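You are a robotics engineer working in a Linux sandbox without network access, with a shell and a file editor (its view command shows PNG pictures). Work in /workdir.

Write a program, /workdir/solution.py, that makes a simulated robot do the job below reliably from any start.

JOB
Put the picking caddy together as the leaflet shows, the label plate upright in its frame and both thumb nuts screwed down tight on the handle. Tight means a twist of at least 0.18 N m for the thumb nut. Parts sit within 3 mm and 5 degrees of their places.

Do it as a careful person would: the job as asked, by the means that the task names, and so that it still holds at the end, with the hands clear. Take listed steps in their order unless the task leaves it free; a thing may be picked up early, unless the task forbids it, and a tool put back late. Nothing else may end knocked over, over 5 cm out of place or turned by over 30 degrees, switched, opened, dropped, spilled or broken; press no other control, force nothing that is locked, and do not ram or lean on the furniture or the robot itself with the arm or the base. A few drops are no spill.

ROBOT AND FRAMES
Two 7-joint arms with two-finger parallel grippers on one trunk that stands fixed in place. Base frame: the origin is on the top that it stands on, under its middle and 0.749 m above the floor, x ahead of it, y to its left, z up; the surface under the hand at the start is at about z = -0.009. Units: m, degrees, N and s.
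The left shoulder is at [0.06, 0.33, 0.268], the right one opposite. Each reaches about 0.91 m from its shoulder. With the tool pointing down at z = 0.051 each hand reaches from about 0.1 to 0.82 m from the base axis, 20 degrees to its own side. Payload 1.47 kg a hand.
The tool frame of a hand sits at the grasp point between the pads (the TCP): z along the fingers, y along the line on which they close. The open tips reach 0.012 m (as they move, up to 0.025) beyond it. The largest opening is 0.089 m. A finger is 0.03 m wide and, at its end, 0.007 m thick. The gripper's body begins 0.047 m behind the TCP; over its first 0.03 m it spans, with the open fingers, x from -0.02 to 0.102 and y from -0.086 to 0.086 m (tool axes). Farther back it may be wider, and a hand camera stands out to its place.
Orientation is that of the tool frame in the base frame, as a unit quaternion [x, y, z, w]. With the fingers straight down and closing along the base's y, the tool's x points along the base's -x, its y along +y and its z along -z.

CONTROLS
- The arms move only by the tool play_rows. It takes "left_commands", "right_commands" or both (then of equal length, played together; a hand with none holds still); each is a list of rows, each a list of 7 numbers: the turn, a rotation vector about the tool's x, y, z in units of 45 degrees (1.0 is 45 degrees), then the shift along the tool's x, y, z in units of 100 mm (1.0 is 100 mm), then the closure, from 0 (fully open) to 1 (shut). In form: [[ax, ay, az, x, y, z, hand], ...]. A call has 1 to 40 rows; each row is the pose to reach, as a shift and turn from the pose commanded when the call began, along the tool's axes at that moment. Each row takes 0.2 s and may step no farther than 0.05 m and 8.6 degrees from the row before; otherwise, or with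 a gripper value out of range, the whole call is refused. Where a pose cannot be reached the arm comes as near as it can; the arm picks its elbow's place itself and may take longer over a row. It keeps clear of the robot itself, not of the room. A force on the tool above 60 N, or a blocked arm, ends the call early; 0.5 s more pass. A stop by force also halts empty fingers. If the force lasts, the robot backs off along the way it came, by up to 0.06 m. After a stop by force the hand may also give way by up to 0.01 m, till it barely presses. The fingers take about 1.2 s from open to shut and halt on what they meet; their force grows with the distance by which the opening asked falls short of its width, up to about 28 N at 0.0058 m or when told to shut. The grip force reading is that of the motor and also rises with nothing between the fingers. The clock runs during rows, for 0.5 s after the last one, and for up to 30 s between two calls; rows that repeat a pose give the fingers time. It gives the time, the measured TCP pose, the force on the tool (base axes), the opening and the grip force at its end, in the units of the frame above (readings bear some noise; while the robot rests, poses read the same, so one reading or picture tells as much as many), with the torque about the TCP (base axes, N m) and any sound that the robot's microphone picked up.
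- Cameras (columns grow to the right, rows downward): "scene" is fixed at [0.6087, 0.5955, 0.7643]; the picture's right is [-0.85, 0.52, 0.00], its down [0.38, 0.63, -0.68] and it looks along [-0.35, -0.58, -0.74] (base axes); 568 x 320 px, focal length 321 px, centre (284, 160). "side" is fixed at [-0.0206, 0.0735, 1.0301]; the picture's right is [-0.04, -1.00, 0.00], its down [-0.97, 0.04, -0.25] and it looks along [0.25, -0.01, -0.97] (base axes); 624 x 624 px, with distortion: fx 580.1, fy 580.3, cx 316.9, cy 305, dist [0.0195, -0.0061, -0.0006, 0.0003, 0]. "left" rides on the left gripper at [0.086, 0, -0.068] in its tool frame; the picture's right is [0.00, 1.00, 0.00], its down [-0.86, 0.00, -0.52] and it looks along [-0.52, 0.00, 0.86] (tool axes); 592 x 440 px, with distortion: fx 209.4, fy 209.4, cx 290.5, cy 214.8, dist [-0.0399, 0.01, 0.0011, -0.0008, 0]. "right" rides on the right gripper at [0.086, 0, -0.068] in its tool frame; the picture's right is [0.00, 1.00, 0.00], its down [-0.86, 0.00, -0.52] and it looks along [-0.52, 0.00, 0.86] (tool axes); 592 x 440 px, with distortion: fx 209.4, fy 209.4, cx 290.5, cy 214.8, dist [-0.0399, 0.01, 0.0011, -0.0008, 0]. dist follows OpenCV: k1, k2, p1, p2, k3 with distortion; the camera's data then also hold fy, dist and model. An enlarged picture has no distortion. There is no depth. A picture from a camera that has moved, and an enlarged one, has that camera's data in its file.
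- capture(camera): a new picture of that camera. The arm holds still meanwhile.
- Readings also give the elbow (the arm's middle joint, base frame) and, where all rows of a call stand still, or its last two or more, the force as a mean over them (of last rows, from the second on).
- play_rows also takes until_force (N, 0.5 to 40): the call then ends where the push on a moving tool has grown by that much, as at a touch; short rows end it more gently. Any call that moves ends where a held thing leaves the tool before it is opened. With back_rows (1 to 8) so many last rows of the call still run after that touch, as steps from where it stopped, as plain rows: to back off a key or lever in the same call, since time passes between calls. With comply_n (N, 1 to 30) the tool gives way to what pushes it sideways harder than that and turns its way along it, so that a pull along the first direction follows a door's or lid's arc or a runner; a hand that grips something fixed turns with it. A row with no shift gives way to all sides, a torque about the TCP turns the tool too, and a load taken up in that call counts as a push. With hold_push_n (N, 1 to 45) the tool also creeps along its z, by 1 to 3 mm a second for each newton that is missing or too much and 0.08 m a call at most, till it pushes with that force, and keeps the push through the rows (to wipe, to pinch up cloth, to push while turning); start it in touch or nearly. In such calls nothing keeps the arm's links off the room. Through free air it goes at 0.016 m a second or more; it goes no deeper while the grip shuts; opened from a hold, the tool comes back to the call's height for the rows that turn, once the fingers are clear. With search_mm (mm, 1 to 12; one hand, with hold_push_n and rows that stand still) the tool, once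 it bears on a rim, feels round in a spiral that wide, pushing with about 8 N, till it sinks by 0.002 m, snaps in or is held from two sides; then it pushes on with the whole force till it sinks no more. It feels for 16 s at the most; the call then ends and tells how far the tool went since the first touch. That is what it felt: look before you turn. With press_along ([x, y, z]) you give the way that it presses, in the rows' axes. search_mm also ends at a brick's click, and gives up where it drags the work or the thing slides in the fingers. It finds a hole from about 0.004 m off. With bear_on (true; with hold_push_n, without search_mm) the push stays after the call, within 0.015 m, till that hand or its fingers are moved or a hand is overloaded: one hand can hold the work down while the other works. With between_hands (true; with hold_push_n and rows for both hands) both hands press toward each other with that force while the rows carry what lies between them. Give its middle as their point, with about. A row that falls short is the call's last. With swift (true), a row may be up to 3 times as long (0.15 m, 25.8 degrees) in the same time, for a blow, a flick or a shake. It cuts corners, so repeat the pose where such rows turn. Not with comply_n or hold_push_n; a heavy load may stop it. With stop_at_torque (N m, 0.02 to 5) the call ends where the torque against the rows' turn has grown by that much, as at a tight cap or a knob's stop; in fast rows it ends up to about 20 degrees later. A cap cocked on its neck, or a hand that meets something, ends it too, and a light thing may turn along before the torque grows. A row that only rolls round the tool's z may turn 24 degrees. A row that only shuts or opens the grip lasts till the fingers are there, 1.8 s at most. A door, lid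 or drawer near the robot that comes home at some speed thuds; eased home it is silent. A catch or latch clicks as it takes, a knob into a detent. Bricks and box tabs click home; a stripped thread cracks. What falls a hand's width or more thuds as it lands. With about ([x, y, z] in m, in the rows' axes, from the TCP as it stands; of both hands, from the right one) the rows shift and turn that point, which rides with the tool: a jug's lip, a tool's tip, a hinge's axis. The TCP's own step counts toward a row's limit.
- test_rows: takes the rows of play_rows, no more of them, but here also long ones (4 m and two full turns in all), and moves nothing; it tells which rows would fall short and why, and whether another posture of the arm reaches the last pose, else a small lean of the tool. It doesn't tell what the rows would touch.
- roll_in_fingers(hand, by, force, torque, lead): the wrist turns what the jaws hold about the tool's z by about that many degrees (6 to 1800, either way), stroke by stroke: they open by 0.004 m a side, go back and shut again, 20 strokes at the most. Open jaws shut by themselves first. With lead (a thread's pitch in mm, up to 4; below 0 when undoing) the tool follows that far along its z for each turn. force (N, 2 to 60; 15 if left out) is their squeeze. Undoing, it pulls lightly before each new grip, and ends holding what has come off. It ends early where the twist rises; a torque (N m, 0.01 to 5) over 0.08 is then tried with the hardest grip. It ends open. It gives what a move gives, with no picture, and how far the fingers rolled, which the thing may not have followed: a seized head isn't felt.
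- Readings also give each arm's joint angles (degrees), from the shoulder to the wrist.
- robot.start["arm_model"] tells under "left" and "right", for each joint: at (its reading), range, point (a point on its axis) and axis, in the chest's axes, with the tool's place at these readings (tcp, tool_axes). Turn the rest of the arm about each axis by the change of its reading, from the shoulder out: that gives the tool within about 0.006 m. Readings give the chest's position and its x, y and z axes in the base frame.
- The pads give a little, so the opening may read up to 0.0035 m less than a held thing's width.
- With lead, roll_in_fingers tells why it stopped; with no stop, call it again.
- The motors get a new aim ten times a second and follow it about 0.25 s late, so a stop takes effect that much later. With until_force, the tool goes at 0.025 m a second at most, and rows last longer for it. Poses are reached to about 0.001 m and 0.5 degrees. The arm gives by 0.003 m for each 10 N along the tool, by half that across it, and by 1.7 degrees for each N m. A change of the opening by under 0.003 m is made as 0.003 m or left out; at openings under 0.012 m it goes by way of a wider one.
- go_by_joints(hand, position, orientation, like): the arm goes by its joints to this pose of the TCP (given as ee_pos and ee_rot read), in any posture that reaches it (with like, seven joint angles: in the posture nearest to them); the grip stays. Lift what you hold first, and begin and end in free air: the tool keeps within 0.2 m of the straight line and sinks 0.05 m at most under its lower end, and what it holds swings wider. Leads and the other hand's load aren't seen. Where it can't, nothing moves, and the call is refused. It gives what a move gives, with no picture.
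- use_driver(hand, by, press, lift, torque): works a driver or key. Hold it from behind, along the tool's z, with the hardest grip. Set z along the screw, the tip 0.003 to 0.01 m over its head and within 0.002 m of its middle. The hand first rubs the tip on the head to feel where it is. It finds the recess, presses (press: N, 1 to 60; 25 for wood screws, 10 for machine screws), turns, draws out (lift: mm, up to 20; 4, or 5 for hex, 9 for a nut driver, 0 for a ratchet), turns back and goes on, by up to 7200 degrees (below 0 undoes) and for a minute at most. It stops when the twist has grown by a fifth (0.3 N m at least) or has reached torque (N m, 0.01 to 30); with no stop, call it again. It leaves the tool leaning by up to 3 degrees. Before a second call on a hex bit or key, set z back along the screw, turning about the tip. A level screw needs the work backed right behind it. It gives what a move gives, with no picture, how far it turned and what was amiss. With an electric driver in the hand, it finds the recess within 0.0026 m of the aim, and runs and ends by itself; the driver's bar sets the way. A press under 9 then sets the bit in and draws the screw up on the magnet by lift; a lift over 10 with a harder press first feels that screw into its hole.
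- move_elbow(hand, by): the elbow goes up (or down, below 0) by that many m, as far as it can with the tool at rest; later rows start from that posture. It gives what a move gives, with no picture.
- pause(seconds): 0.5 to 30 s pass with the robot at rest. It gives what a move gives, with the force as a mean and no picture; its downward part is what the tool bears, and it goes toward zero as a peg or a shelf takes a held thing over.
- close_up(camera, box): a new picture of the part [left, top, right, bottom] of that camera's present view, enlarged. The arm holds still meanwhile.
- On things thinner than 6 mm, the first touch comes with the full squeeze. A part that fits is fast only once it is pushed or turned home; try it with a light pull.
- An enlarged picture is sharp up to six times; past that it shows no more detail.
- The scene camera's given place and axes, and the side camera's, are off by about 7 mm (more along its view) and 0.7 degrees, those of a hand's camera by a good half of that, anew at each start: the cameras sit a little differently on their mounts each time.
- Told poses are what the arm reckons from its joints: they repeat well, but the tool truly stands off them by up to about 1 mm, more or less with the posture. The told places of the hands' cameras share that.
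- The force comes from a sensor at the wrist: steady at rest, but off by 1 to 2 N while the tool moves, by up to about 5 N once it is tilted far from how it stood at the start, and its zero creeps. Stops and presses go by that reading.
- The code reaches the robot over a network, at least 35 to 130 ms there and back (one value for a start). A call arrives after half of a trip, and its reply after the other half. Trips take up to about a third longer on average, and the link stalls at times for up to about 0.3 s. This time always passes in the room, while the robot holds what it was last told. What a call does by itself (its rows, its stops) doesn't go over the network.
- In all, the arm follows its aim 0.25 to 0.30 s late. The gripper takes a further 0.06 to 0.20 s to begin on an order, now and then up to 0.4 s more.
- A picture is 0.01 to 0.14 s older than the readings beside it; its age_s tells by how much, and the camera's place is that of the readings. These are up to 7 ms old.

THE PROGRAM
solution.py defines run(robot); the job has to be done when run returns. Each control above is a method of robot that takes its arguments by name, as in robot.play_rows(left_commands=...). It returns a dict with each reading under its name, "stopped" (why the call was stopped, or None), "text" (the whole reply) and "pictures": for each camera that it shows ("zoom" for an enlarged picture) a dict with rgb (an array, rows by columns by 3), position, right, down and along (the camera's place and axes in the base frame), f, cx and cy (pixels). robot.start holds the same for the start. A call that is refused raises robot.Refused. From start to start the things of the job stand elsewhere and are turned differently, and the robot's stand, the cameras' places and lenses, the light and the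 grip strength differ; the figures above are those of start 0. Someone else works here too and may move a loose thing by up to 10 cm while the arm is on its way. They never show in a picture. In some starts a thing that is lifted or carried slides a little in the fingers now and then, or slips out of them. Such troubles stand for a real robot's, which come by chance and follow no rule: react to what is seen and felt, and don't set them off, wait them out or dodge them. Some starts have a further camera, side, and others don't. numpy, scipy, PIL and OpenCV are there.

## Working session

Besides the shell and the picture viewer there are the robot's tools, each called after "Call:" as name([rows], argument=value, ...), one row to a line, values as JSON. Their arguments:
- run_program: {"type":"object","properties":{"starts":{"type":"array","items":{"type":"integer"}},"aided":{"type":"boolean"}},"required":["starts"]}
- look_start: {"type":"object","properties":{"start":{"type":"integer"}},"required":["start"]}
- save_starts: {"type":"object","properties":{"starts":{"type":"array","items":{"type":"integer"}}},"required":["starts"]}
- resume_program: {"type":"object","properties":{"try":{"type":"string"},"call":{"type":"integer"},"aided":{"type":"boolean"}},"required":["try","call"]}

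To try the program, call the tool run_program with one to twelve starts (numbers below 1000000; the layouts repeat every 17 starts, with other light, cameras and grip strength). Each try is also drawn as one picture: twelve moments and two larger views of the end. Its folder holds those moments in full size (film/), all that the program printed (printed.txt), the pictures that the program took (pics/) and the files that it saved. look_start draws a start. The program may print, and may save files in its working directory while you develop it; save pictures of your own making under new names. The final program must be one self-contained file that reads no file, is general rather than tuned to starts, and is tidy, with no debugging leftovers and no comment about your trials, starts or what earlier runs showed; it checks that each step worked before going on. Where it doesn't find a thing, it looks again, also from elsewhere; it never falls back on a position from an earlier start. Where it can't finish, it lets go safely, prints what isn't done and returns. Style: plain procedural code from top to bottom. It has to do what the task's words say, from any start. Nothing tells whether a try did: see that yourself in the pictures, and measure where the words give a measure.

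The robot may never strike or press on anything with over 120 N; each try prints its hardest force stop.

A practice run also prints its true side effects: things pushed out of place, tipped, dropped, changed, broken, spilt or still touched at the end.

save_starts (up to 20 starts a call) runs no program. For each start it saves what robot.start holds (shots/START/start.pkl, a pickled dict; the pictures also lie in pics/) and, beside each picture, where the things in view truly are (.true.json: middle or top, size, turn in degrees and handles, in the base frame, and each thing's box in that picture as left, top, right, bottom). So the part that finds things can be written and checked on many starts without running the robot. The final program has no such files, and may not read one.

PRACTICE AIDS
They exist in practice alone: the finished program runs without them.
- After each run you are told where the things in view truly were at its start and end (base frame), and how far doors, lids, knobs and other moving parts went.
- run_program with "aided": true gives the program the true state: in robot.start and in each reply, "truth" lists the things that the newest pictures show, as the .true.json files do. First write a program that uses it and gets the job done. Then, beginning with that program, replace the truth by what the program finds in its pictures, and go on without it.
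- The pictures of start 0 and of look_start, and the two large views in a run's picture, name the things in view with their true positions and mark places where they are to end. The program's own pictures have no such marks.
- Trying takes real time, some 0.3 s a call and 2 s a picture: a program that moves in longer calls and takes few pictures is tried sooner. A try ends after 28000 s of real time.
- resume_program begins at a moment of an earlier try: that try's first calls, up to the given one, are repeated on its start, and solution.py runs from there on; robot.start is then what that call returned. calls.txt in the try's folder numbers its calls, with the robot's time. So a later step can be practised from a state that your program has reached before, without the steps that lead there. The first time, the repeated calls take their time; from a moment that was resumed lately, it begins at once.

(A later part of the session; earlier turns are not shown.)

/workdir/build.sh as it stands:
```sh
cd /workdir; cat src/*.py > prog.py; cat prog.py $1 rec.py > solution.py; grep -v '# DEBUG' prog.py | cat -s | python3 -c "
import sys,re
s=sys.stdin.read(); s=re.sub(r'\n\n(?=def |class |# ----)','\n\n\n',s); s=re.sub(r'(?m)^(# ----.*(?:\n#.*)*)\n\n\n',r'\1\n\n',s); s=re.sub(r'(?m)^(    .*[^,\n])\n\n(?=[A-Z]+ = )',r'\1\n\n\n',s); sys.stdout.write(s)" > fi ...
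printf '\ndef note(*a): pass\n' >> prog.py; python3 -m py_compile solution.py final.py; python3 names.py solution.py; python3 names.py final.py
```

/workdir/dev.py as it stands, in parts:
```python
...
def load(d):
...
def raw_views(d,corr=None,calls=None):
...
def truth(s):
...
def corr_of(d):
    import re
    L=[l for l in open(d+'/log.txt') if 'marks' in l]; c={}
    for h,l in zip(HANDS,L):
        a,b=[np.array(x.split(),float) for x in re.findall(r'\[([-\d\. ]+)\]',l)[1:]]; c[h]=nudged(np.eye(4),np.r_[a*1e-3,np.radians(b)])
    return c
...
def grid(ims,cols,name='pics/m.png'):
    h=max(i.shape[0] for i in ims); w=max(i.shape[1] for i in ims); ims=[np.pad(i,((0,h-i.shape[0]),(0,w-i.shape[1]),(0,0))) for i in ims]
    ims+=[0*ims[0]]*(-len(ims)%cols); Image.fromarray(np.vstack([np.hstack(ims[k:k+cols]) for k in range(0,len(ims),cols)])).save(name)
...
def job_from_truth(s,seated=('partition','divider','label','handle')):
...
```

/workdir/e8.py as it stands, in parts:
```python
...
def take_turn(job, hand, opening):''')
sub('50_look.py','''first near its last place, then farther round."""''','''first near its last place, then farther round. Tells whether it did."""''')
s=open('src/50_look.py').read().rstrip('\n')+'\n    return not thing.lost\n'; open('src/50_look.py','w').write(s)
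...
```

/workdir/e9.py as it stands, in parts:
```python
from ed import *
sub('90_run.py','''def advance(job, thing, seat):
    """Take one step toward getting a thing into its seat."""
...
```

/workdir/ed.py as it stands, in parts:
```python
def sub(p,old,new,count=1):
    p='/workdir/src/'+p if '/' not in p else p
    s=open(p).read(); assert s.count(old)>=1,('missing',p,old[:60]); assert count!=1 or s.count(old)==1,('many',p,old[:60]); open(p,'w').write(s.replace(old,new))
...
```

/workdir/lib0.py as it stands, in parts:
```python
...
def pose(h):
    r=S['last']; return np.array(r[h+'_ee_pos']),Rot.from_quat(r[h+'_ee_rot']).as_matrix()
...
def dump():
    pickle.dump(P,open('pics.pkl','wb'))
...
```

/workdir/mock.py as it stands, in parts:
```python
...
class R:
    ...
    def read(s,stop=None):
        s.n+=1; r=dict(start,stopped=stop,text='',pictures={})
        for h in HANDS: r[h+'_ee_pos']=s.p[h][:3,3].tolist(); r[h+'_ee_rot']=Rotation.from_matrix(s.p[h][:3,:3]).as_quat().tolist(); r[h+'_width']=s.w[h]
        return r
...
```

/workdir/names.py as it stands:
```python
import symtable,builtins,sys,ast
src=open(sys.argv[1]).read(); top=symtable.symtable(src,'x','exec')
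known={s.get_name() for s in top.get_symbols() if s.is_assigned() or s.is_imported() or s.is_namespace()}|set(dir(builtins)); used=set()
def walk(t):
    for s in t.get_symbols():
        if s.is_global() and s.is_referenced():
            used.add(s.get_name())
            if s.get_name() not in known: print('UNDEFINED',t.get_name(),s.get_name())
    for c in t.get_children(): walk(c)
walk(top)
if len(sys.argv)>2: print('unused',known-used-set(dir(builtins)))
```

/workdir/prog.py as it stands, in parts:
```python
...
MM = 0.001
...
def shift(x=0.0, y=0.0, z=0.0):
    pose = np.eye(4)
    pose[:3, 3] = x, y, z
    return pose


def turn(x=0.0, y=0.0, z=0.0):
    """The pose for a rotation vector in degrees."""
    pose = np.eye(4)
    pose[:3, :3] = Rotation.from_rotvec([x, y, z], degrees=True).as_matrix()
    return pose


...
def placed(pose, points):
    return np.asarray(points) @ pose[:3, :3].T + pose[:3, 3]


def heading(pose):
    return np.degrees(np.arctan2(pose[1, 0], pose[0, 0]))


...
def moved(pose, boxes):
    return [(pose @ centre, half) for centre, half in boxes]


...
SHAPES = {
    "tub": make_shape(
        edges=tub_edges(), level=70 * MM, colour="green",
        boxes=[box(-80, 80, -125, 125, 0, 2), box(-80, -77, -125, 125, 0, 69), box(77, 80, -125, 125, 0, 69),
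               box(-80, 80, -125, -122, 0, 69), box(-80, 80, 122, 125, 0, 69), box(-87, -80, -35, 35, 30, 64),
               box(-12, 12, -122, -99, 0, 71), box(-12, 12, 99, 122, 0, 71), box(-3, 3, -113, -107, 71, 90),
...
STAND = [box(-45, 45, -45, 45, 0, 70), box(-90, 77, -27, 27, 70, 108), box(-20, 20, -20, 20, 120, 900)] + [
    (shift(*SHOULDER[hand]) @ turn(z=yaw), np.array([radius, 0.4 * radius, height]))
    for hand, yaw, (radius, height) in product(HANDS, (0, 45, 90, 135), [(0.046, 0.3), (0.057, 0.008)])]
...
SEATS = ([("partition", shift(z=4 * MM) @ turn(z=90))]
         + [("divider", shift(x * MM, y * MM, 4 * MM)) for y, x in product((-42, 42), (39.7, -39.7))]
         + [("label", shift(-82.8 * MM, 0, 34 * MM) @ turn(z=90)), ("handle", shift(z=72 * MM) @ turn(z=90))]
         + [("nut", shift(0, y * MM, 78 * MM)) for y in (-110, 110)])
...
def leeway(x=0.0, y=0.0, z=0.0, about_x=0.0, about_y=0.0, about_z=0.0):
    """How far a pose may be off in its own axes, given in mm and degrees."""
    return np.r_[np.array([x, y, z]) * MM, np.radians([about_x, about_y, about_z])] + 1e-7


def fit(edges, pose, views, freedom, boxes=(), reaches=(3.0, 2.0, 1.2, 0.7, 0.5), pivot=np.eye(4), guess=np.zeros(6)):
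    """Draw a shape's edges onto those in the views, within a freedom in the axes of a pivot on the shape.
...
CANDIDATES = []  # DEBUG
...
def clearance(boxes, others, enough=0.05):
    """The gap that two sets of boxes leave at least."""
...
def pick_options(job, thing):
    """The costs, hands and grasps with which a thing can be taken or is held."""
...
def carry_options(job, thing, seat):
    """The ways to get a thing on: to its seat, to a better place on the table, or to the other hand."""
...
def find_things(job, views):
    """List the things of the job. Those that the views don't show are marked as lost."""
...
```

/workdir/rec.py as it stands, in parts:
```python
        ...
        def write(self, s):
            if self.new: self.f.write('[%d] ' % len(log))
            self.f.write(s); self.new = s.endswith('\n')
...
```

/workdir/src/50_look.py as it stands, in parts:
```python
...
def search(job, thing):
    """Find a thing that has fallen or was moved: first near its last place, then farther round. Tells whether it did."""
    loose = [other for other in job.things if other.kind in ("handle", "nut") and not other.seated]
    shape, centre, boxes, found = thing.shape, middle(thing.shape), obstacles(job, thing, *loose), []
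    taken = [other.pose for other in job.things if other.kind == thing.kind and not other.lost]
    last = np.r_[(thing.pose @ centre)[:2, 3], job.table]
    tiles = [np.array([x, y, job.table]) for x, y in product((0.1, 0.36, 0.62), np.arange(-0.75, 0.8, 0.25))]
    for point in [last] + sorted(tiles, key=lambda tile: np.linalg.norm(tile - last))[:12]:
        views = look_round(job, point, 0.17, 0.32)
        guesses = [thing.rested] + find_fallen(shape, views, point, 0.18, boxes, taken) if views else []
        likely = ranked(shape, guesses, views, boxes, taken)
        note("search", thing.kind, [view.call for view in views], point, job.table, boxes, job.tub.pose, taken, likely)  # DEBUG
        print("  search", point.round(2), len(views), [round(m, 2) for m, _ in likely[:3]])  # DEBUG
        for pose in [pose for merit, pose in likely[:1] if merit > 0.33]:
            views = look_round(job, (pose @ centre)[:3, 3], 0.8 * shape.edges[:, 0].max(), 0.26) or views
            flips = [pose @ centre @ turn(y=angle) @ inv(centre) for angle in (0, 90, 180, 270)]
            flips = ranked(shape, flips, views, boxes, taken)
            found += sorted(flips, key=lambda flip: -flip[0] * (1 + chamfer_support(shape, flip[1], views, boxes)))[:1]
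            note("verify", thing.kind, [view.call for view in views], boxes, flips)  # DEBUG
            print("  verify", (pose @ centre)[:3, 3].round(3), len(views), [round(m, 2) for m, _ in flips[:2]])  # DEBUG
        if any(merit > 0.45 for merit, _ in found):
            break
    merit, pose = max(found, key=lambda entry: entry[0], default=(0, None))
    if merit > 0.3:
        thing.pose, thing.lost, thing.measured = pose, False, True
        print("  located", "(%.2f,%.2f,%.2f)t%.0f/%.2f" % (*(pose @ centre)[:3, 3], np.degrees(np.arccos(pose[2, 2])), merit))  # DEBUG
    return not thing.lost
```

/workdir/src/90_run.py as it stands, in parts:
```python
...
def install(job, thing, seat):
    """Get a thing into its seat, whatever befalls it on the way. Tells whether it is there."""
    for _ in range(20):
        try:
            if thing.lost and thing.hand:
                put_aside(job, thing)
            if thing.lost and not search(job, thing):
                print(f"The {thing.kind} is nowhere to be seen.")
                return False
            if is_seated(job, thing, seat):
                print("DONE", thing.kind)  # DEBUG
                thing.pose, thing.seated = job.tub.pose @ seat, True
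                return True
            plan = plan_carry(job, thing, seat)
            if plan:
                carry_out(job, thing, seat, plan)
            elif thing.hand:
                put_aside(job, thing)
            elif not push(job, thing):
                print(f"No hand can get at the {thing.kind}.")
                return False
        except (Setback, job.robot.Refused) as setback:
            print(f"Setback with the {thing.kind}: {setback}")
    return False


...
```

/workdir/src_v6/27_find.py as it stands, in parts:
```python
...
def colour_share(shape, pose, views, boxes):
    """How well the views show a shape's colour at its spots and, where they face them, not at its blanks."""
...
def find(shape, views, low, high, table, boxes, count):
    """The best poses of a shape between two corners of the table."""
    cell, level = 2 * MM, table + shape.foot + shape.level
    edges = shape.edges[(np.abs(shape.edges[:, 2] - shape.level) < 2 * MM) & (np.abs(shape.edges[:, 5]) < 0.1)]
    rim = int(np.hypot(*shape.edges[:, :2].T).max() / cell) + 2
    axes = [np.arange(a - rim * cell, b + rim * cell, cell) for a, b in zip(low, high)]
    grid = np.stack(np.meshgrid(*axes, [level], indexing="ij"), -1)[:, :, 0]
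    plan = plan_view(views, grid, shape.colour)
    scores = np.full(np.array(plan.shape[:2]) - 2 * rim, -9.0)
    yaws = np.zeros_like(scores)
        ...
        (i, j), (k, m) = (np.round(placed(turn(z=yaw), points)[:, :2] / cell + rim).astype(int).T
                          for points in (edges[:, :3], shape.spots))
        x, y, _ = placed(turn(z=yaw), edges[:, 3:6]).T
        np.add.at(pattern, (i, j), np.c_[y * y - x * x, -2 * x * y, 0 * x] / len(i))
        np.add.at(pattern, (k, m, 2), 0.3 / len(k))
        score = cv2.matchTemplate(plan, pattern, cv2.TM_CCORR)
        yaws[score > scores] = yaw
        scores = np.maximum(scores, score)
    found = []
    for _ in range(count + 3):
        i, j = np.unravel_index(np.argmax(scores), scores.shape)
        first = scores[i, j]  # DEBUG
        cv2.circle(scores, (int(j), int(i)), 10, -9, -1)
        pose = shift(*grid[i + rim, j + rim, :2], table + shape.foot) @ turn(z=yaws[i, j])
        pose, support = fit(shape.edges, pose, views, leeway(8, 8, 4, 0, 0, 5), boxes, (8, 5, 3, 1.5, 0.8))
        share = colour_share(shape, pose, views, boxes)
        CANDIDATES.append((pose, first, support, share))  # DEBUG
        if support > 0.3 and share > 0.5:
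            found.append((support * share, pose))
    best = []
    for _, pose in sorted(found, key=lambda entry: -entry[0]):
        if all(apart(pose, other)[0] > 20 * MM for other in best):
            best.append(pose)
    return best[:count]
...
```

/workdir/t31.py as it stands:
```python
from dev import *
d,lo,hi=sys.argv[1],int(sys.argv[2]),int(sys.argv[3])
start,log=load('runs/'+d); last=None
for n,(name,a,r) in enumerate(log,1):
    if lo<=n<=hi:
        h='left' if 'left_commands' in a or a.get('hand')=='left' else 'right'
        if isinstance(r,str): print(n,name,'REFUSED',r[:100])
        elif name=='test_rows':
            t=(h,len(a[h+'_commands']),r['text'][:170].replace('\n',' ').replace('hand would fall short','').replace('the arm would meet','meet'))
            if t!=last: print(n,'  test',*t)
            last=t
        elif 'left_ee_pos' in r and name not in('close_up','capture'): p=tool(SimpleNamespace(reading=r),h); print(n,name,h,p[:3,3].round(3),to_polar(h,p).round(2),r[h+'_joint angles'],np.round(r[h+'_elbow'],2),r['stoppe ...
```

```bash
cd /workdir && sed -n '/DONE label/,$p' runs/032_start2/log.txt | grep -v 'search\|spy' | cut -c1-170; python3 t31.py 032_start2 1205 1232 | cut -c1-230; python3 - <<'E'
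import pickle
for n in pickle.load(open('/workdir/runs/032_start2/notes.pkl','rb')):
    if n[1]=='reach' and n[0]>1200: print(n)
E
```

```text
[888] DONE label
[895]  plan handle left seat0.5 [  0.46 -73.15   0.06 274.1    0.    -0.  ] [ 0.28 -9.63  0.13 93.08  0.   -0.  ] 1 0.016 [-0.  0. 64.]
[905]   refit handle  4 [ 0.5 -0.1 -0.8] [-0.  0. -0.] 0.61 0.93
[907]   gripped 0.016 [0.2, 0.7, -0.2] [-0.3  0.4 -0. ]
[910]    DROP 20 21
[911] Setback with the handle: it slipped out of the fingers
[936]   verify [0.334 0.288 0.101] 4 [0.39, 0.04]
[960]   verify [0.334 0.288 0.101] 4 [0.38, 0.04]
[985]   verify [0.334 0.288 0.1  ] 4 [0.37, 0.04]
[1101]    play  3.4 0.2 [0.1, 0.3, -0.2] 0.0887 []
[1112]   located (0.33,0.29,0.10)t4/0.39
[1116]  plan handle left seat0.2 [  0.28  -8.15   0.14 270.82  -4.3    0.38] [  0.28  -9.63   0.13 273.08   0.    -0.  ] 1 0.016 [-0.  0. 64.]
[1125]   refit handle  4 [-0.3  0.3 -0.2] [-0.2 -0.1  0. ] 0.62 0.8
[1127]   gripped 0.016 [0.0, 0.4, -0.1] [-0.5 -0.  -0. ]
[1134]   refit tub  3 [ 1.1 -0.6 -0. ] [-0.   0.   0.1] 0.54 0.95
[1137]   refit handle held 3 [-0.  -0.  -1.4] [0.1 0.2 0.1] 0.53 0.85
[1139]   down [-0.8 -0.1 18.9] [0.1, 0.4, 0.7] [-0.12, 0.02, -0.02]
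[1140]   press [-0.5 -1.3 18.8] [-1.2, -0.4, 8.6]
[1141]   down [-0.6 -1.2 18.8] [0.0, 0.6, 0.6] [-0.07, -0.03, 0.01]
[1142]   feel [ 0.9 -0.3  0.9] [-0.1, 0.4, 0.8]
[1151]   refit handle  4 [ 1.5 -0.3 -0.5] [-0.   0.   0.1] 0.62 0.83
[1152] DONE handle
[1157]  plan nut left seat0.3 [  0.51 -33.77   0.02 172.3    0.     0.  ] [  0.31 -30.82   0.1  136.88   0.    -0.  ] 1 0.027 [ 0.  0. 16.]
[1165]   refit nut  2 [ 0.6 -0.8 -0.2] [-0.  -0.  -3.2] 0.63 0.88
[1167]   gripped 0.0265 [0.1, 0.2, 0.2] [ 0.1 -0.4 -0.3]
[1173]   refit tub  2 [-0.   1.1 -0. ] [0.  0.  0.2] 0.51 0.93
[1174]   refit nut held 1 [ 0.  -0.3  0.5] [-0. -0. -0.] 0.69 0.82
[1176]   down [-0.   0.1  5.6] [-0.2, 0.5, 0.3] [-0.07, -0.06, 0.01]
[1183]   refit nut  2 [0.  0.1 5.9] [-0.  -0.  -0.1] 0.65 0.85
[1188]  plan nut left seat0.4 [  0.31 -30.59   0.1  136.66   0.    -0.  ] [  0.31 -30.6    0.1   91.82   0.    -0.  ] 1 0.027 [ 0.  0. 16.]
[1195]   refit nut  2 [ 0.1 -0.1  0.1] [-0.   0.   0.2] 0.65 0.85
[1197]   gripped 0.0265 [0.4, 0.0, -0.2] [-0.2  0.3  0.7]
[1198]   roll ['fingers rolled: 1060.0', 'strokes: 7']
[1199]   roll ['fingers rolled: 900.0', 'strokes: 6']
[1200]   roll ['fingers rolled: 205.0', 'strokes: 4', 'stopped: the twist at the wrist rose to the torque asked for']
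[1207]   refit nut  2 [ 0.6 -0.2  0. ] [-0.  -0.  27.5] 0.57 0.88
[1211]  plan nut left seat0.7 [  0.31 -30.68   0.1  164.37   0.    -0.  ] [  0.31 -30.6    0.1  271.82   0.    -0.  ] 1 0.027 [ 0.  0. 16.]
[1218]   refit nut  2 [-0.   0.3  0. ] [ 0.   0.  -0.1] 0.64 0.85
[1220]   gripped 0.0265 [0.2, 0.1, 0.1] [0.2 0.  0.1]
[1221]   roll ['fingers rolled: 1.0', 'strokes: 2', 'stopped: the twist at the wrist rose to the torque asked for']
[1228]   refit nut  2 [ 0.5 -0.5 -0.6] [ 0.  -0.  22.2] 0.62 0.85
[1229] DONE nut
[1229] No hand can get at the nut.
[1229] FAILED nut
[1232] The caddy is put together.
1205 play_rows left [0.272 0.174 0.145] [  0.26 -36.38   0.14 126.21   0.73  -0.73] [52.5, -38.3, -16.1, 163.4, -13.4, 54.5, -42.5] [-0.02  0.45  0.53] None
1207 play_rows left [0.322 0.174 0.13 ] [  0.3  -30.75   0.13 120.59   0.81  -0.65] [51.9, -26.0, -21.4, 157.7, -13.9, 47.5, -48.2] [0.02 0.41 0.55] None
1209   test left 2 every row is in reach
1210   test left 3 every row is in reach
1211   test left 8 every row is in reach
1212   test left 2 every row is in reach
1213 play_rows left [0.323 0.174 0.13 ] [  0.31 -30.66   0.13 164.25   0.11  -0.05] [45.3, -24.9, -15.1, 157.6, -8.8, 46.8, -8.8] [0.02 0.4  0.55] None
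1215   test left 1 every row is in reach
1216 play_rows left [0.286 0.14  0.145] [  0.3  -40.05   0.15 173.63   0.11  -0.05] [48.9, -28.9, -8.9, 158.1, -5.7, 50.6, -1.7] [0.   0.41 0.55] None
1218 play_rows left [0.323 0.174 0.131] [  0.31 -30.68   0.13 164.27   0.11  -0.05] [44.8, -24.8, -14.6, 157.5, -8.4, 46.9, -9.1] [0.01 0.39 0.56] None
1219 play_rows left [0.323 0.174 0.098] [  0.31 -30.63   0.1  164.22   0.11  -0.05] [44.8, -19.9, -15.2, 160.0, -8.2, 39.5, -9.6] [0.03 0.38 0.56] None
1220 play_rows left [0.323 0.174 0.098] [  0.31 -30.63   0.1  164.22   0.11  -0.05] [44.8, -19.9, -15.2, 160.0, -8.2, 39.4, -9.6] [0.03 0.38 0.56] None
1221 roll_in_fingers left [0.323 0.174 0.098] [  0.31 -30.57   0.1  159.65  -0.05  -0.1 ] [45.0, -19.9, -15.6, 160.0, -8.3, 39.3, -14.3] [0.03 0.38 0.56] the twist at the wrist rose to the torque asked for
1222 play_rows left [0.323 0.174 0.098] [  0.31 -30.57   0.1  159.65  -0.05  -0.1 ] [45.0, -19.9, -15.6, 160.0, -8.3, 39.3, -14.3] [0.03 0.38 0.56] None
1223 play_rows left [0.323 0.175 0.131] [  0.31 -30.55   0.13 159.62  -0.05  -0.1 ] [44.4, -25.2, -14.4, 157.7, -8.3, 46.9, -13.9] [0.01 0.39 0.56] None
1226 play_rows left [0.284 0.143 0.145] [  0.29 -39.88   0.15 168.95  -0.05  -0.1 ] [47.9, -29.9, -8.2, 158.9, -5.3, 50.8, -6.8] [-0.    0.41  0.55] None
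1228 play_rows left [0.323 0.175 0.13 ] [  0.31 -30.56   0.13 159.63  -0.05  -0.1 ] [44.0, -25.0, -13.9, 157.7, -8.0, 46.8, -14.2] [0.01 0.39 0.56] None
1230   test left 8 every row is in reach
1231 play_rows left [0.189 0.687 0.321] [  0.38  70.09   0.32 179.7    0.04  -0.25] [-11.8, -30.4, -45.5, 120.2, -21.1, 82.5, 19.5] [-0.06  0.34  0.54] None
1232 move_elbow left [0.19  0.687 0.32 ] [  0.38  70.04   0.32 179.59  -0.03  -0.16] [-32.2, -23.2, -31.1, 120.9, -11.7, 79.4, 10.7] [-0.02  0.31  0.56] None
```

```bash
cd /workdir && grep 'found\|table \|marks' runs/032_start2/log.txt | cut -c1-170; python3 - <<'E'
from dev import *
d='runs/032_start2'
N=[n for n in pickle.load(open(d+'/notes.pkl','rb')) if n[1]=='refit'][-1]
job=job_from_truth(2); t=max([t for t in job.things if t.kind=='nut'],key=lambda t:t.pose[0,3])
B=N[8]; me=[b for b in B if np.linalg.norm(b[0][:2,3]-t.pose[:2,3])<.01]; print([(b[0][:3,3],b[1]) for b in me])
for name in 'truth','run':
    if name=='run': job.fixtures=[b for b in B if not any(b is m for m in me)]; job.things=[t]
    O=pick_options(job,t); C=carry_options(job,t,SEATS[-1][1]); print(name,len(O),[(round(c,1),h) for c,h,g in O[:3]],len(C),[(round(o.cost),o.purpose) for o in C[:3]])
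E
```

```text
[34] marks 308 [ 1.2  1.6 -9.6] [-0.18  0.05  0.45]
[64] marks 443 [ 3.9 -1.9  2.2] [0.23 0.16 0.02]
[64] found tub [ 0.3351  0.2846 -0.0111] 173.9 
[64] found leaflet [ 0.6143  0.3581 -0.0087] -98.3 
[64] found divider [ 0.4154  0.4722 -0.0023] 173.4 
[64] found divider [ 0.4259  0.5718 -0.0017] 174.1 
[64] found divider [ 0.4316  0.6227 -0.0026] 174.2 
[64] found divider [ 0.4206  0.5223 -0.0019] 173.8 
[64] found label [ 0.3122  0.5391 -0.004 ] 89.5 
[64] found partition [ 0.4052  0.0009 -0.0032] 84.1 
[64] found handle [ 0.1943 -0.1136 -0.0085] 21.0 
[64] found nut [ 0.4877  0.044  -0.0075] 26.0 
[64] found nut [ 0.5131  0.2554 -0.0174] -5.4 
[64] table -0.0085 [-2.6 -0.2  1.2  1.8  0.9  1.6 -0.5  0.3  0.   1.  -8.9]
[]
truth 310 [(np.float64(0.1), 'left'), (np.float64(0.1), 'left'), (np.float64(0.1), 'left')] 912 [(0, 'seat'), (0, 'seat'), (0, 'seat')]
run 289 [(np.float64(0.1), 'left'), (np.float64(0.1), 'left'), (np.float64(0.1), 'left')] 912 [(1, 'seat'), (1, 'seat'), (1, 'seat')]
```

```bash
cd /workdir && cat > t45.py <<'E'
from dev import *
import prog as P, io, contextlib
part=int(sys.argv[1]); D=sorted(glob.glob('runs/02[4-8]_*')+glob.glob('runs/032_*')+glob.glob('runs/03[3-9]_*'))[::-1]
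D=[d for d in D if all(a in d for a in sys.argv[2:])]
plain=P.find; out=[]
for i,d in enumerate(D):
    if i%2!=part: continue
    s=int(d.split('start')[1]); T=truth(s); start,log=load(d)
    V=raw_views(d,corr_of(d),set([n+1 for n,(name,a,r) in enumerate(log[:66]) if name=='capture']))
    job=SimpleNamespace(things=[],fixtures=list(STAND),table=-.005); res={}
    def f(shape,*a):
        P.CANDIDATES.clear(); r=plain(shape,*a); k=[k for k in SHAPES if SHAPES[k] is shape][0]; res[k]=(list(P.CANDIDATES),r,a[4]); return r
    P.find=f
    with contextlib.redirect_stdout(io.StringIO()): P.find_things(job,V)
    out.append((d,T,res))
pickle.dump(out,open('f%d.pkl'%part,'wb'))
E
cat > t46.py <<'E'
from dev import *
out=pickle.load(open('f0.pkl','rb'))+pickle.load(open('f1.pkl','rb')); print(len(out)); Zs={}
for d,T,res in sorted(out,key=lambda o:o[0]):
    for k,(C,r,boxes) in res.items():
        if k not in T: continue
        sh=SHAPES[k]; err=lambda p: min(np.linalg.norm((p-q)[:2,3]) for q in T[k]); dz=lambda p:(p-T[k][0])[2,3]*1e3
        good=[max([(su*s,su,s,dz(p),clearance(moved(p,sh.boxes),boxes)*1e3) for p,f,su,s in C if np.linalg.norm((p-q)[:2,3])<.006]+[(0,0,0,0,0)]) for q in T[k]]
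        bad=max([(su*s,su,s,dz(p),clearance(moved(p,sh.boxes),boxes)*1e3,*p[:2,3]) for p,f,su,s in C if err(p)>.02]+[(0,)])
        yaw=max([min(abs((heading(p)-heading(q)+sh.period/2)%sh.period-sh.period/2) for q in T[k]) for p in r]+[0])
        Zs.setdefault(k,[]).extend(good)
        if bad[0]>.6*min(good)[0] or yaw>2 and k!='nut' or min(good)[1]<.36 or min(good)[2]<.56: print(d[5:],k,np.round(min(good),2),np.round(bad,2),'yaw %.1f'%yaw)
for k,g in Zs.items(): print(k,np.percentile(g,[0,5,50,100],axis=0).T.round(2).tolist())
E
time (OMP_NUM_THREADS=1 python3 t45.py 0 &  sleep 3; OMP_NUM_THREADS=1 python3 t45.py 1; wait); python3 t46.py
```

```text
Still running in the background as job /tmp/bash_jobs.1000/61017719d076 (pid 13051).
```

```bash
cat /tmp/bash_jobs.1000/61017719d076/stdout | cut -c1-220; tail -5 /tmp/bash_jobs.1000/61017719d076/stderr
```

```text
61
024_start11 label [ 0.38  0.39  0.98 -2.54 50.  ] [ 0.18  0.28  0.66 -2.37 19.29  0.36  0.16] yaw 2.8
024_start12 leaflet [ 0.8   0.82  0.99 -0.06 50.  ] [ 0.51  0.57  0.9   2.61 50.    0.63 -0.32] yaw 0.1
024_start13 leaflet [ 0.65  0.67  0.97 -0.   50.  ] [ 0.43  0.51  0.83  1.49 50.    0.53  0.24] yaw 0.1
024_start13 divider [ 0.48  0.54  0.88  1.   39.32] [ 0.38  0.43  0.87 -3.91 -9.75  0.48  0.22] yaw 0.4
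024_start13 label [ 0.41  0.42  0.98 -0.09 50.  ] [ 0.    0.44  0.01 12.44 -3.15  0.33  0.24] yaw 3.6
024_start14 leaflet [ 0.61  0.65  0.93 -2.04 50.  ] [ 0.37  0.46  0.81  2.07 50.    0.58  0.06] yaw 0.3
024_start14 label [ 0.43  0.44  0.97 -1.67 50.  ] [ 0.19  0.3   0.64 -3.12 -2.78  0.35  0.31] yaw 2.0
024_start15 leaflet [ 0.55  0.64  0.85 -2.08 50.  ] [ 0.35  0.51  0.68  1.56 50.    0.55  0.18] yaw 0.1
024_start15 label [ 0.39  0.44  0.9  -1.37 50.  ] [ 0.04  0.43  0.09 13.13 -3.31  0.3   0.43] yaw 2.8
024_start3 leaflet [ 0.72  0.75  0.96 -0.12 50.  ] [ 0.46  0.55  0.84  2.86 50.    0.59  0.16] yaw 0.2
024_start3 label [ 0.4   0.41  0.98 -1.28 50.  ] [ 0.07  0.31  0.23 13.41 -1.41  0.36  0.5 ] yaw 2.5
024_start4 partition [ 0.38  0.57  0.67  0.68 50.  ] [ 0.24  0.38  0.63  0.82 18.41  0.34 -0.19] yaw 0.0
024_start5 leaflet [ 0.72  0.73  0.99  2.2  50.  ] [ 0.53  0.59  0.89  3.61 50.    0.61  0.05] yaw 0.0
024_start6 nut [ 0.48  0.56  0.85  0.97 50.  ] [ 0.39  0.43  0.92 -8.53 -7.39  0.49 -0.17] yaw 4.3
024_start7 leaflet [ 0.73  0.78  0.93 -0.37 50.  ] [ 0.48  0.57  0.86  0.58 50.    0.58  0.19] yaw 0.5
024_start7 partition [ 0.47  0.63  0.74  0.26 50.  ] [ 0.31  0.4   0.77 -0.38 50.    0.35 -0.16] yaw 0.2
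024_start7 nut [ 0.49  0.62  0.79  0.3  50.  ] [  0.32   0.36   0.89   1.4  -10.6    0.04   0.38] yaw 1.9
025_start46 leaflet [ 0.79  0.8   0.99 -0.22 50.  ] [ 0.49  0.55  0.88  0.8  50.    0.63 -0.33] yaw 0.1
025_start47 leaflet [ 0.7   0.71  0.98  0.51 50.  ] [ 0.45  0.54  0.83  2.31 50.    0.56  0.17] yaw 0.0
025_start47 divider [ 0.55  0.58  0.95  0.81 33.89] [  0.47   0.51   0.92  -3.39 -10.67   0.48   0.22] yaw 0.5
025_start48 label [ 0.45  0.46  0.97 -2.97 50.  ] [ 0.11  0.34  0.33 -5.59 -4.41  0.35  0.29] yaw 2.2
025_start49 leaflet [ 0.71  0.73  0.96 -0.88 50.  ] [ 0.45  0.55  0.81  2.09 50.    0.55  0.17] yaw 0.1
025_start49 label [ 0.35  0.49  0.7   0.48 50.  ] [ 0.06  0.42  0.15 13.46 -2.9   0.3   0.43] yaw 2.2
025_start51 divider [ 0.48  0.5   0.98  1.35 50.  ] [ 0.34  0.35  0.97  2.05 -0.9   0.45  0.23] yaw 1.1
025_start51 nut [ 0.48  0.63  0.76  0.78 50.  ] [  0.33   0.35   0.95   6.24 -10.76   0.04   0.38] yaw 3.9
025_start52 leaflet [ 0.68  0.71  0.96 -1.03 36.54] [ 0.42  0.5   0.85  2.95 35.71  0.5   0.19] yaw 0.4
025_start53 leaflet [ 0.73  0.75  0.97  0.73 50.  ] [ 0.48  0.55  0.88  1.46 50.    0.62  0.38] yaw 0.1
025_start53 nut [ 0.31  0.54  0.56 -0.13 50.  ] [ 0.21  0.21  0.99  5.76  0.77 -0.01  0.3 ] yaw 5.1
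025_start54 partition [ 0.42  0.56  0.75 -1.91 50.  ] [ 0.28  0.38  0.73 -3.25 50.    0.37 -0.17] yaw 0.1
025_start55 leaflet [ 0.73  0.76  0.97 -1.14 50.  ] [ 0.45  0.54  0.82  2.55 50.    0.59 -0.07] yaw 0.1
025_start56 leaflet [ 0.76  0.77  0.99  0.97 50.  ] [ 0.51  0.56  0.9   1.89 50.    0.63  0.02] yaw 0.1
026_start58 leaflet [ 0.74  0.78  0.95 -0.59 50.  ] [ 0.46  0.56  0.83  0.4  50.    0.58  0.19] yaw 0.5
026_start58 label [ 0.51  0.53  0.98 -4.34 50.  ] [ 0.    0.5   0.   14.21 -2.31  0.35  0.52] yaw 2.6
026_start58 partition [ 0.51  0.7   0.73 -0.47 50.  ] [ 0.32  0.44  0.71 -0.93 50.    0.35 -0.16] yaw 0.2
026_start59 leaflet [ 0.68  0.71  0.96 -0.97 27.7 ] [ 0.41  0.5   0.83 -0.38 27.72  0.51  0.16] yaw 0.4
026_start59 nut [ 0.42  0.59  0.71 -0.53 36.65] [  0.31   0.39   0.8  -11.41  -5.43   0.42   0.31] yaw 3.2
026_start60 leaflet [ 0.75  0.77  0.97  0.39 50.  ] [ 0.48  0.58  0.82  2.78 50.    0.62 -0.11] yaw 0.2
026_start61 leaflet [ 0.7   0.74  0.95 -0.85 50.  ] [ 0.47  0.57  0.82  2.94 50.    0.56 -0.  ] yaw 0.4
026_start62 leaflet [ 0.74  0.75  0.99 -1.85 50.  ] [ 0.46  0.56  0.83  1.45 50.    0.63  0.07] yaw 0.1
026_start62 label [ 0.48  0.48  0.99 -2.52 50.  ] [ 0.17  0.27  0.61 -2.98 20.27  0.36  0.15] yaw 2.2
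026_start63 leaflet [ 0.75  0.76  0.99  0.04 50.  ] [ 0.49  0.55  0.9   3.57 50.    0.63 -0.31] yaw 0.1
026_start63 nut [ 0.39  0.48  0.82  1.59 23.76] [  0.24   0.32   0.73  -1.71 -14.29   0.03  -0.29] yaw 1.7
026_start64 leaflet [ 0.68  0.7   0.97  0.27 50.  ] [ 0.43  0.52  0.82  2.62 50.    0.56  0.18] yaw 0.0
026_start64 divider [ 0.52  0.54  0.96  2.43 39.4 ] [  0.39   0.45   0.87  -2.84 -10.76   0.48   0.22] yaw 0.4
026_start65 leaflet [ 0.65  0.7   0.93 -1.66 50.  ] [ 0.4   0.48  0.83  0.63 50.    0.58 -0.01] yaw 0.5
026_start65 label [ 0.41  0.42  0.97 -3.25 50.  ] [ 0.18  0.26  0.69 -9.03 -4.34  0.36  0.26] yaw 3.0
026_start66 leaflet [ 0.72  0.75  0.95 -0.35 50.  ] [ 0.43  0.53  0.82  1.4  50.    0.56  0.12] yaw 0.1
026_start66 label [ 0.46  0.48  0.95 -0.53 50.  ] [ 0.    0.44  0.   13.99 -2.7   0.28  0.53] yaw 3.5
026_start66 nut [ 0.61  0.67  0.92 -0.17 34.52] [ 0.39  0.41  0.96 -6.69 -9.54  0.5  -0.05] yaw 0.2
026_start67 leaflet [ 0.64  0.68  0.95 -2.07 50.  ] [ 0.41  0.5   0.82  4.16 50.    0.62  0.04] yaw 0.1
026_start67 label [ 0.45  0.46  0.97 -3.56 50.  ] [ 0.14  0.38  0.38 10.84 -3.96  0.33  0.38] yaw 2.3
026_start67 nut [ 0.37  0.58  0.63 -1.46 50.  ] [ 0.25  0.25  0.99 -0.79  0.81 -0.01 -0.31] yaw 1.2
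026_start68 leaflet [ 0.64  0.68  0.94  0.95 50.  ] [ 0.39  0.48  0.81  2.39 50.    0.55  0.24] yaw 0.2
027_start0 leaflet [ 0.74  0.76  0.97 -0.09 50.  ] [ 0.45  0.54  0.84  1.13 50.    0.55  0.24] yaw 0.0
027_start0 divider [ 0.51  0.52  0.97  1.62 50.  ] [ 0.32  0.37  0.87  1.37 -0.84  0.45  0.23] yaw 1.5
027_start1 leaflet [ 0.7   0.72  0.97 -1.49 36.79] [ 0.43  0.51  0.85  3.03 35.88  0.5   0.2 ] yaw 0.5
027_start10 leaflet [ 0.7   0.74  0.94 -0.73 50.  ] [ 0.43  0.52  0.83  4.66 50.    0.56  0.06] yaw 0.3
027_start10 label [ 0.48  0.49  0.98  0.96 50.  ] [ 0.    0.49  0.   14.79 -2.98  0.32  0.18] yaw 2.4
027_start14 leaflet [ 0.65  0.68  0.95 -1.94 50.  ] [ 0.4   0.49  0.82  1.67 50.    0.58  0.06] yaw 0.3
027_start2 label [ 0.43  0.43  0.99  0.48 50.  ] [ 0.01  0.51  0.01 15.73 -2.27  0.43  0.62] yaw 3.6
027_start2 nut [ 0.33  0.58  0.57  1.88 50.  ] [  0.29   0.41   0.7   -5.02 -10.47   0.55   0.48] yaw 2.9
027_start5 leaflet [ 0.72  0.73  0.99  1.7  50.  ] [ 0.53  0.59  0.89  3.11 50.    0.61  0.05] yaw 0.0
027_start6 nut [ 0.49  0.57  0.85  0.78 50.  ] [ 0.4   0.44  0.92 -7.8  -7.49  0.53 -0.38] yaw 3.3
027_start8 leaflet [ 0.64  0.66  0.96 -0.68 27.52] [ 0.41  0.48  0.84  0.53 27.42  0.51  0.16] yaw 0.4
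028_start11 label [ 0.38  0.39  0.98 -1.53 50.  ] [  0.25   0.3    0.82 -18.69   3.13   0.38   0.33] yaw 3.2
028_start12 leaflet [ 0.79  0.8   0.99 -0.8  50.  ] [ 0.51  0.57  0.9   1.74 50.    0.63 -0.32] yaw 0.0
028_start13 leaflet [ 0.65  0.67  0.96  0.31 50.  ] [ 0.43  0.51  0.83  2.02 50.    0.53  0.25] yaw 0.1
028_start13 divider [ 0.49  0.54  0.9   0.52 33.91] [  0.32   0.43   0.74  -2.54 -11.01   0.48   0.22] yaw 0.4
028_start13 label [ 0.41  0.42  0.98 -0.67 50.  ] [ 0.01  0.45  0.01 12.8  -2.99  0.33  0.24] yaw 3.8
028_start14 leaflet [ 0.59  0.63  0.95 -2.21 50.  ] [ 0.37  0.45  0.82  2.24 50.    0.58  0.06] yaw 0.3
028_start14 label [ 0.42  0.43  0.97 -1.14 50.  ] [ 0.2   0.32  0.63 -6.26 -3.05  0.35  0.31] yaw 2.6
028_start15 partition [ 0.27  0.51  0.53 -2.3  50.  ] [ 0.14  0.34  0.41 -2.33 19.71  0.37 -0.03] yaw 0.4
028_start3 leaflet [ 0.73  0.76  0.96 -0.01 50.  ] [ 0.48  0.57  0.85  2.61 50.    0.59  0.16] yaw 0.2
028_start3 label [ 0.41  0.42  0.98 -0.82 50.  ] [ 0.03  0.38  0.07 14.34 -4.74  0.36  0.5 ] yaw 3.0
028_start3 nut [ 0.47  0.61  0.77  0.   50.  ] [ 0.35  0.37  0.95 -7.52 -8.37  0.52  0.22] yaw 4.4
028_start4 partition [ 0.38  0.57  0.67  0.39 50.  ] [ 0.23  0.37  0.63  0.55 18.45  0.34 -0.19] yaw 0.0
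028_start7 leaflet [ 0.73  0.78  0.93 -0.87 50.  ] [ 0.48  0.57  0.86  0.47 50.    0.58  0.19] yaw 0.5
028_start7 label [ 0.49  0.5   0.98 -0.2  50.  ] [ 0.    0.42  0.   13.1  -2.58  0.35  0.52] yaw 2.2
028_start7 partition [ 0.46  0.63  0.74 -0.34 50.  ] [ 0.31  0.4   0.78 -1.36 50.    0.35 -0.16] yaw 0.2
028_start7 nut [ 0.49  0.62  0.78 -0.11 50.  ] [  0.32   0.36   0.9    0.84 -11.16   0.04   0.38] yaw 2.3
028_start8 leaflet [ 0.6   0.63  0.95 -0.4  27.47] [ 0.38  0.45  0.84  1.71 27.25  0.51  0.16] yaw 0.4
028_start8 label [ 0.5   0.51  0.98  0.51 50.  ] [  0.1    0.17   0.61 -11.6   19.27   0.33   0.22] yaw 2.3
028_start9 leaflet [ 0.7   0.73  0.96  2.01 50.  ] [ 0.44  0.54  0.82  4.03 50.    0.62 -0.11] yaw 0.1
032_start0 divider [ 0.51  0.52  0.98  2.61 50.  ] [  0.4    0.47   0.85  -4.71 -10.51   0.47   0.32] yaw 1.7
032_start1 leaflet [ 0.69  0.71  0.97 -1.74 36.82] [ 0.43  0.51  0.85  2.82 35.89  0.5   0.2 ] yaw 0.5
032_start10 leaflet [ 0.69  0.73  0.94 -1.34 50.  ] [ 0.42  0.5   0.83  3.79 50.    0.56  0.06] yaw 0.2
032_start10 label [ 0.48  0.49  0.98  0.76 50.  ] [ 0.    0.47  0.   14.56 -3.07  0.32  0.18] yaw 2.6
032_start2 leaflet [ 0.66  0.71  0.94  0.29 50.  ] [ 0.4   0.45  0.89  8.87 50.    0.62  0.42] yaw 0.3
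032_start2 label [ 0.38  0.39  0.99  0.19 50.  ] [ 0.01  0.5   0.01 15.94 -2.4   0.42  0.62] yaw 5.3
032_start2 nut [ 0.34  0.58  0.59  1.53 50.  ] [ 0.39  0.43  0.92 -6.32 -9.27  0.51  0.26] yaw 16.4
032_start5 leaflet [ 0.72  0.72  0.99  1.78 50.  ] [ 0.48  0.55  0.87  3.41 50.    0.62  0.02] yaw 0.0
032_start6 nut [ 0.49  0.58  0.85  1.13 50.  ] [ 0.41  0.44  0.92 -8.56 -6.95  0.49 -0.17] yaw 3.8
032_start8 leaflet [ 0.63  0.65  0.96 -0.69 27.49] [ 0.41  0.48  0.84  1.95 27.08  0.51  0.16] yaw 0.4
tub [[0.52, 0.56, 0.61, 0.65], [0.52, 0.56, 0.61, 0.66], [0.99, 0.99, 1.0, 1.0], [-4.43, -3.84, -2.5, -0.85], [37.69, 38.06, 50.0, 50.0]]
leaflet [[0.54, 0.6, 0.72, 0.81], [0.63, 0.65, 0.74, 0.82], [0.84, 0.93, 0.97, 0.99], [-3.07, -2.2, -0.68, 2.2], [27.47, 27.7, 50.0, 50.0]]
divider [[0.4, 0.47, 0.53, 0.63], [0.44, 0.5, 0.56, 0.66], [0.86, 0.88, 0.95, 0.99], [-1.42, -0.48, 1.11, 3.44], [26.93, 33.81, 50.0, 50.0]]
label [[0.35, 0.38, 0.48, 0.57], [0.39, 0.41, 0.49, 0.58], [0.7, 0.91, 0.98, 0.99], [-4.34, -2.97, -0.78, 1.44], [50.0, 50.0, 50.0, 50.0]]
partition [[0.27, 0.34, 0.42, 0.53], [0.51, 0.52, 0.61, 0.7], [0.53, 0.62, 0.7, 0.84], [-2.3, -1.68, -0.53, 1.48], [21.07, 21.24, 50.0, 50.0]]
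handle [[0.51, 0.55, 0.63, 0.72], [0.51, 0.55, 0.63, 0.74], [0.97, 0.98, 0.99, 0.99], [-2.08, -1.44, -0.54, 1.05], [17.31, 17.64, 50.0, 50.0]]
nut [[0.3, 0.35, 0.49, 0.67], [0.46, 0.55, 0.62, 0.71], [0.56, 0.6, 0.79, 0.96], [-1.46, -1.02, 0.18, 1.88], [11.4, 23.58, 49.56, 50.0]]

real	10m36.951s
user	20m29.001s
sys	0m3.184s
```

```bash
cd /workdir && python3 - <<'E'
from ed import *
s=open('src/27_find.py').read()
a=s.index('    found = []\n    for _ in range(count + 3):'); b=s.index('    best = []\n')
s=s[:a]+'''    peaks, found = [], []
    for _ in range(count + 12):
        i, j = np.unravel_index(np.argmax(scores), scores.shape)
        cv2.circle(scores, (int(j), int(i)), 10, -9, -1)
        peaks.append(shift(*grid[i + rim, j + rim, :2], table + shape.foot) @ turn(z=yaws[i, j]))
    for peak in [peak for peak in peaks if clearance(moved(peak, shape.boxes), boxes) > 0][:count + 3]:
        pose, support = fit(shape.edges, peak, views, leeway(8, 8, 4, 0, 0, 5), boxes, (8, 5, 3, 1.5, 0.8))
        share = colour_share(shape, pose, views, boxes)
        CANDIDATES.append((pose, 0, support, share))  # DEBUG
        if support > 0.3 and share > 0.35 and clearance(moved(pose, shape.boxes), boxes) > 2 * MM:
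            found.append((support * share, pose))
'''+s[b:]
s=s.replace('"""The best poses of a shape between two corners of the table."""','"""The best poses of a shape between two corners of the table, clear of the boxes."""')
open('src/27_find.py','w').write(s)
sub('50_look.py','''    tiles = [np.array([x, y, job.table]) for x, y in product((0.1, 0.36, 0.62), np.arange(-0.75, 0.8, 0.25))]
    for point in [last] + sorted(tiles, key=lambda tile: np.linalg.norm(tile - last))[:12]:''','''    tiles = placed(job.tub.pose, list(product((-0.18, 0.07, 0.32), (-0.5, -0.25, 0, 0.25, 0.5), [0])))
    for point in [last] + sorted(tiles, key=lambda tile: np.linalg.norm(tile - last)):''')
sub('50_look.py','first near its last place, then farther round. Tells','first near its last place, then all over the table. Tells')
sub('90_run.py','''    for _ in range(20):
        try:''','''    looked_again = False
    for _ in range(20):
        try:''')
sub('90_run.py','''                print(f"No hand can get at the {thing.kind}.")
                return False
''','''                print(f"No hand can get at the {thing.kind}.")
                if looked_again:
                    return False
                thing.lost = looked_again = True
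''')
E
sh build.sh; OMP_NUM_THREADS=1 python3 mock.py 5 divider nut | tail -2
sed -i "s/if bad\[0\]>.6\*min(good)\[0\] or yaw>2 and k!='nut'/if bad[0]>(.8 if k=='leaflet' else .6)*min(good)[0] or max(map(err,r))>.006 or len(r)<len(T[k]) or yaw>4 and k!='nut'/" t46.py
(OMP_NUM_THREADS=1 python3 t45.py 0 &  sleep 3; OMP_NUM_THREADS=1 python3 t45.py 1; wait); python3 t46.py | cut -c1-200
```

```text
The caddy is put together.
calls 487 pics 156 rows 2410 cpu 36
Still running in the background as job /tmp/bash_jobs.1000/853501abcba3 (pid 13142).
```

```bash
cat /tmp/bash_jobs.1000/853501abcba3/stdout | cut -c1-200; tail -5 /tmp/bash_jobs.1000/853501abcba3/stderr; cd /workdir; sh build.sh; wc final.py; awk 'length>130' final.py | wc -l; awk 'length>130 {print FNR": "length": "$0}' final.py; python3 names.py final.py u; grep -n 'print(\|note(\|DEBUG\|CANDID' final.py; python3 -m pyflakes final.py 2>&1 | head; python3 -m pycodestyle --max-line-length=135 final.py 2>&1 | head
```

```text
The caddy is put together.
calls 487 pics 156 rows 2410 cpu 36
61
024_start4 partition [ 0.38  0.57  0.67  0.68 50.  ] [ 0.24  0.38  0.63  0.82 18.41  0.34 -0.19] yaw 0.0
024_start7 partition [ 0.47  0.63  0.74  0.26 50.  ] [ 0.31  0.4   0.77 -0.38 50.    0.35 -0.16] yaw 0.2
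025_start54 partition [ 0.42  0.56  0.75 -1.91 50.  ] [ 0.28  0.38  0.73 -3.25 50.    0.37 -0.17] yaw 0.1
026_start58 partition [ 0.51  0.7   0.73 -0.47 50.  ] [ 0.32  0.44  0.71 -0.93 50.    0.35 -0.16] yaw 0.2
027_start14 nut [ 0.31  0.55  0.56  0.   50.  ] [ 0.22  0.22  0.99  3.1  -0.7  -0.01 -0.3 ] yaw 1.9
028_start11 label [ 0.38  0.39  0.98 -1.53 50.  ] [  0.25   0.3    0.82 -18.69   3.13   0.38   0.33] yaw 3.2
028_start15 partition [ 0.27  0.51  0.53 -2.3  50.  ] [ 0.14  0.34  0.41 -2.33 19.71  0.37 -0.03] yaw 0.4
028_start4 partition [ 0.38  0.57  0.67  0.39 50.  ] [ 0.23  0.37  0.63  0.55 18.45  0.34 -0.19] yaw 0.0
028_start7 partition [ 0.46  0.63  0.74 -0.34 50.  ] [ 0.31  0.4   0.78 -1.36 50.    0.35 -0.16] yaw 0.2
032_start2 label [ 0.38  0.39  0.99  0.19 50.  ] [ 0.01  0.5   0.01 15.94 -2.4   0.42  0.62] yaw 5.3
tub [[0.52, 0.56, 0.61, 0.65], [0.52, 0.56, 0.61, 0.66], [0.99, 0.99, 1.0, 1.0], [-4.43, -3.84, -2.5, -0.85], [37.69, 38.06, 50.0, 50.0]]
leaflet [[0.54, 0.6, 0.72, 0.81], [0.63, 0.65, 0.74, 0.82], [0.84, 0.93, 0.97, 0.99], [-3.07, -2.2, -0.68, 2.2], [27.47, 27.7, 50.0, 50.0]]
divider [[0.4, 0.47, 0.53, 0.63], [0.44, 0.5, 0.56, 0.66], [0.86, 0.88, 0.95, 0.99], [-1.42, -0.48, 1.11, 3.44], [26.93, 33.81, 50.0, 50.0]]
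label [[0.35, 0.38, 0.48, 0.57], [0.39, 0.41, 0.49, 0.58], [0.7, 0.91, 0.98, 0.99], [-4.34, -2.97, -0.78, 1.44], [50.0, 50.0, 50.0, 50.0]]
partition [[0.27, 0.34, 0.42, 0.53], [0.51, 0.52, 0.61, 0.7], [0.53, 0.62, 0.7, 0.84], [-2.3, -1.68, -0.53, 1.48], [21.07, 21.24, 50.0, 50.0]]
handle [[0.51, 0.55, 0.63, 0.72], [0.51, 0.55, 0.63, 0.74], [0.97, 0.98, 0.99, 0.99], [-2.08, -1.44, -0.54, 1.05], [17.31, 17.64, 50.0, 50.0]]
nut [[0.3, 0.35, 0.49, 0.67], [0.46, 0.55, 0.62, 0.71], [0.56, 0.6, 0.79, 0.96], [-1.46, -1.02, 0.18, 1.88], [11.4, 23.58, 49.56, 50.0]]
 1589 11013 81355 final.py
6
186: 132:             + [hold(shift(s * 55 * MM, 0, 27 * MM) @ turn(y=-7 * s) @ turn(x=e * 90) @ turn(z=90) @ shift(z=-8 * MM), 16, 16, 16, 1)
550: 134:     """An enlarged picture's traits, with wide patches of the colour toned down, and the depth to which nothing known hides things."""
620: 136:         layers = [np.dstack([cv2.GaussianBlur(layer, (0, 0), blur) * np.float32([blur, blur, 2]) / 2, depth]) for layer, depth in found]
627: 134:             steps = chance.normal(0, strides, (kept, 6)) * (chance.random((kept, 6)) < 0.5) * chance.uniform(0.1, blur / 3, (kept, 1))
639: 133:         if sum(apart(pose, other)[0] < 0.06 for other in likely) < 5 and plausibility(shape, pose @ inv(centre), boxes, taken) > 0.4:
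990: 138:             cost += sum(2 * (grasp.anchor is other.anchor) + 4 * np.allclose(grasp.pose, other.pose, atol=0.01) for other in thing.missed)
unused {'run'}
1540:                print(f"The {thing.kind} is nowhere to be seen.")
1551:                print(f"No hand can get at the {thing.kind}.")
1556:            print(f"Setback with the {thing.kind}: {setback}")
1568:            print(f"The {hand} hand is not parked: {setback}")
1586:        print(f"Cannot begin: {setback}")
1589:        print("Not done: " + ", ".join(kind for kind, _ in steps) if steps else "The caddy is put together.")
python3.13: No module named pyflakes
python3.13: No module named pycodestyle
```

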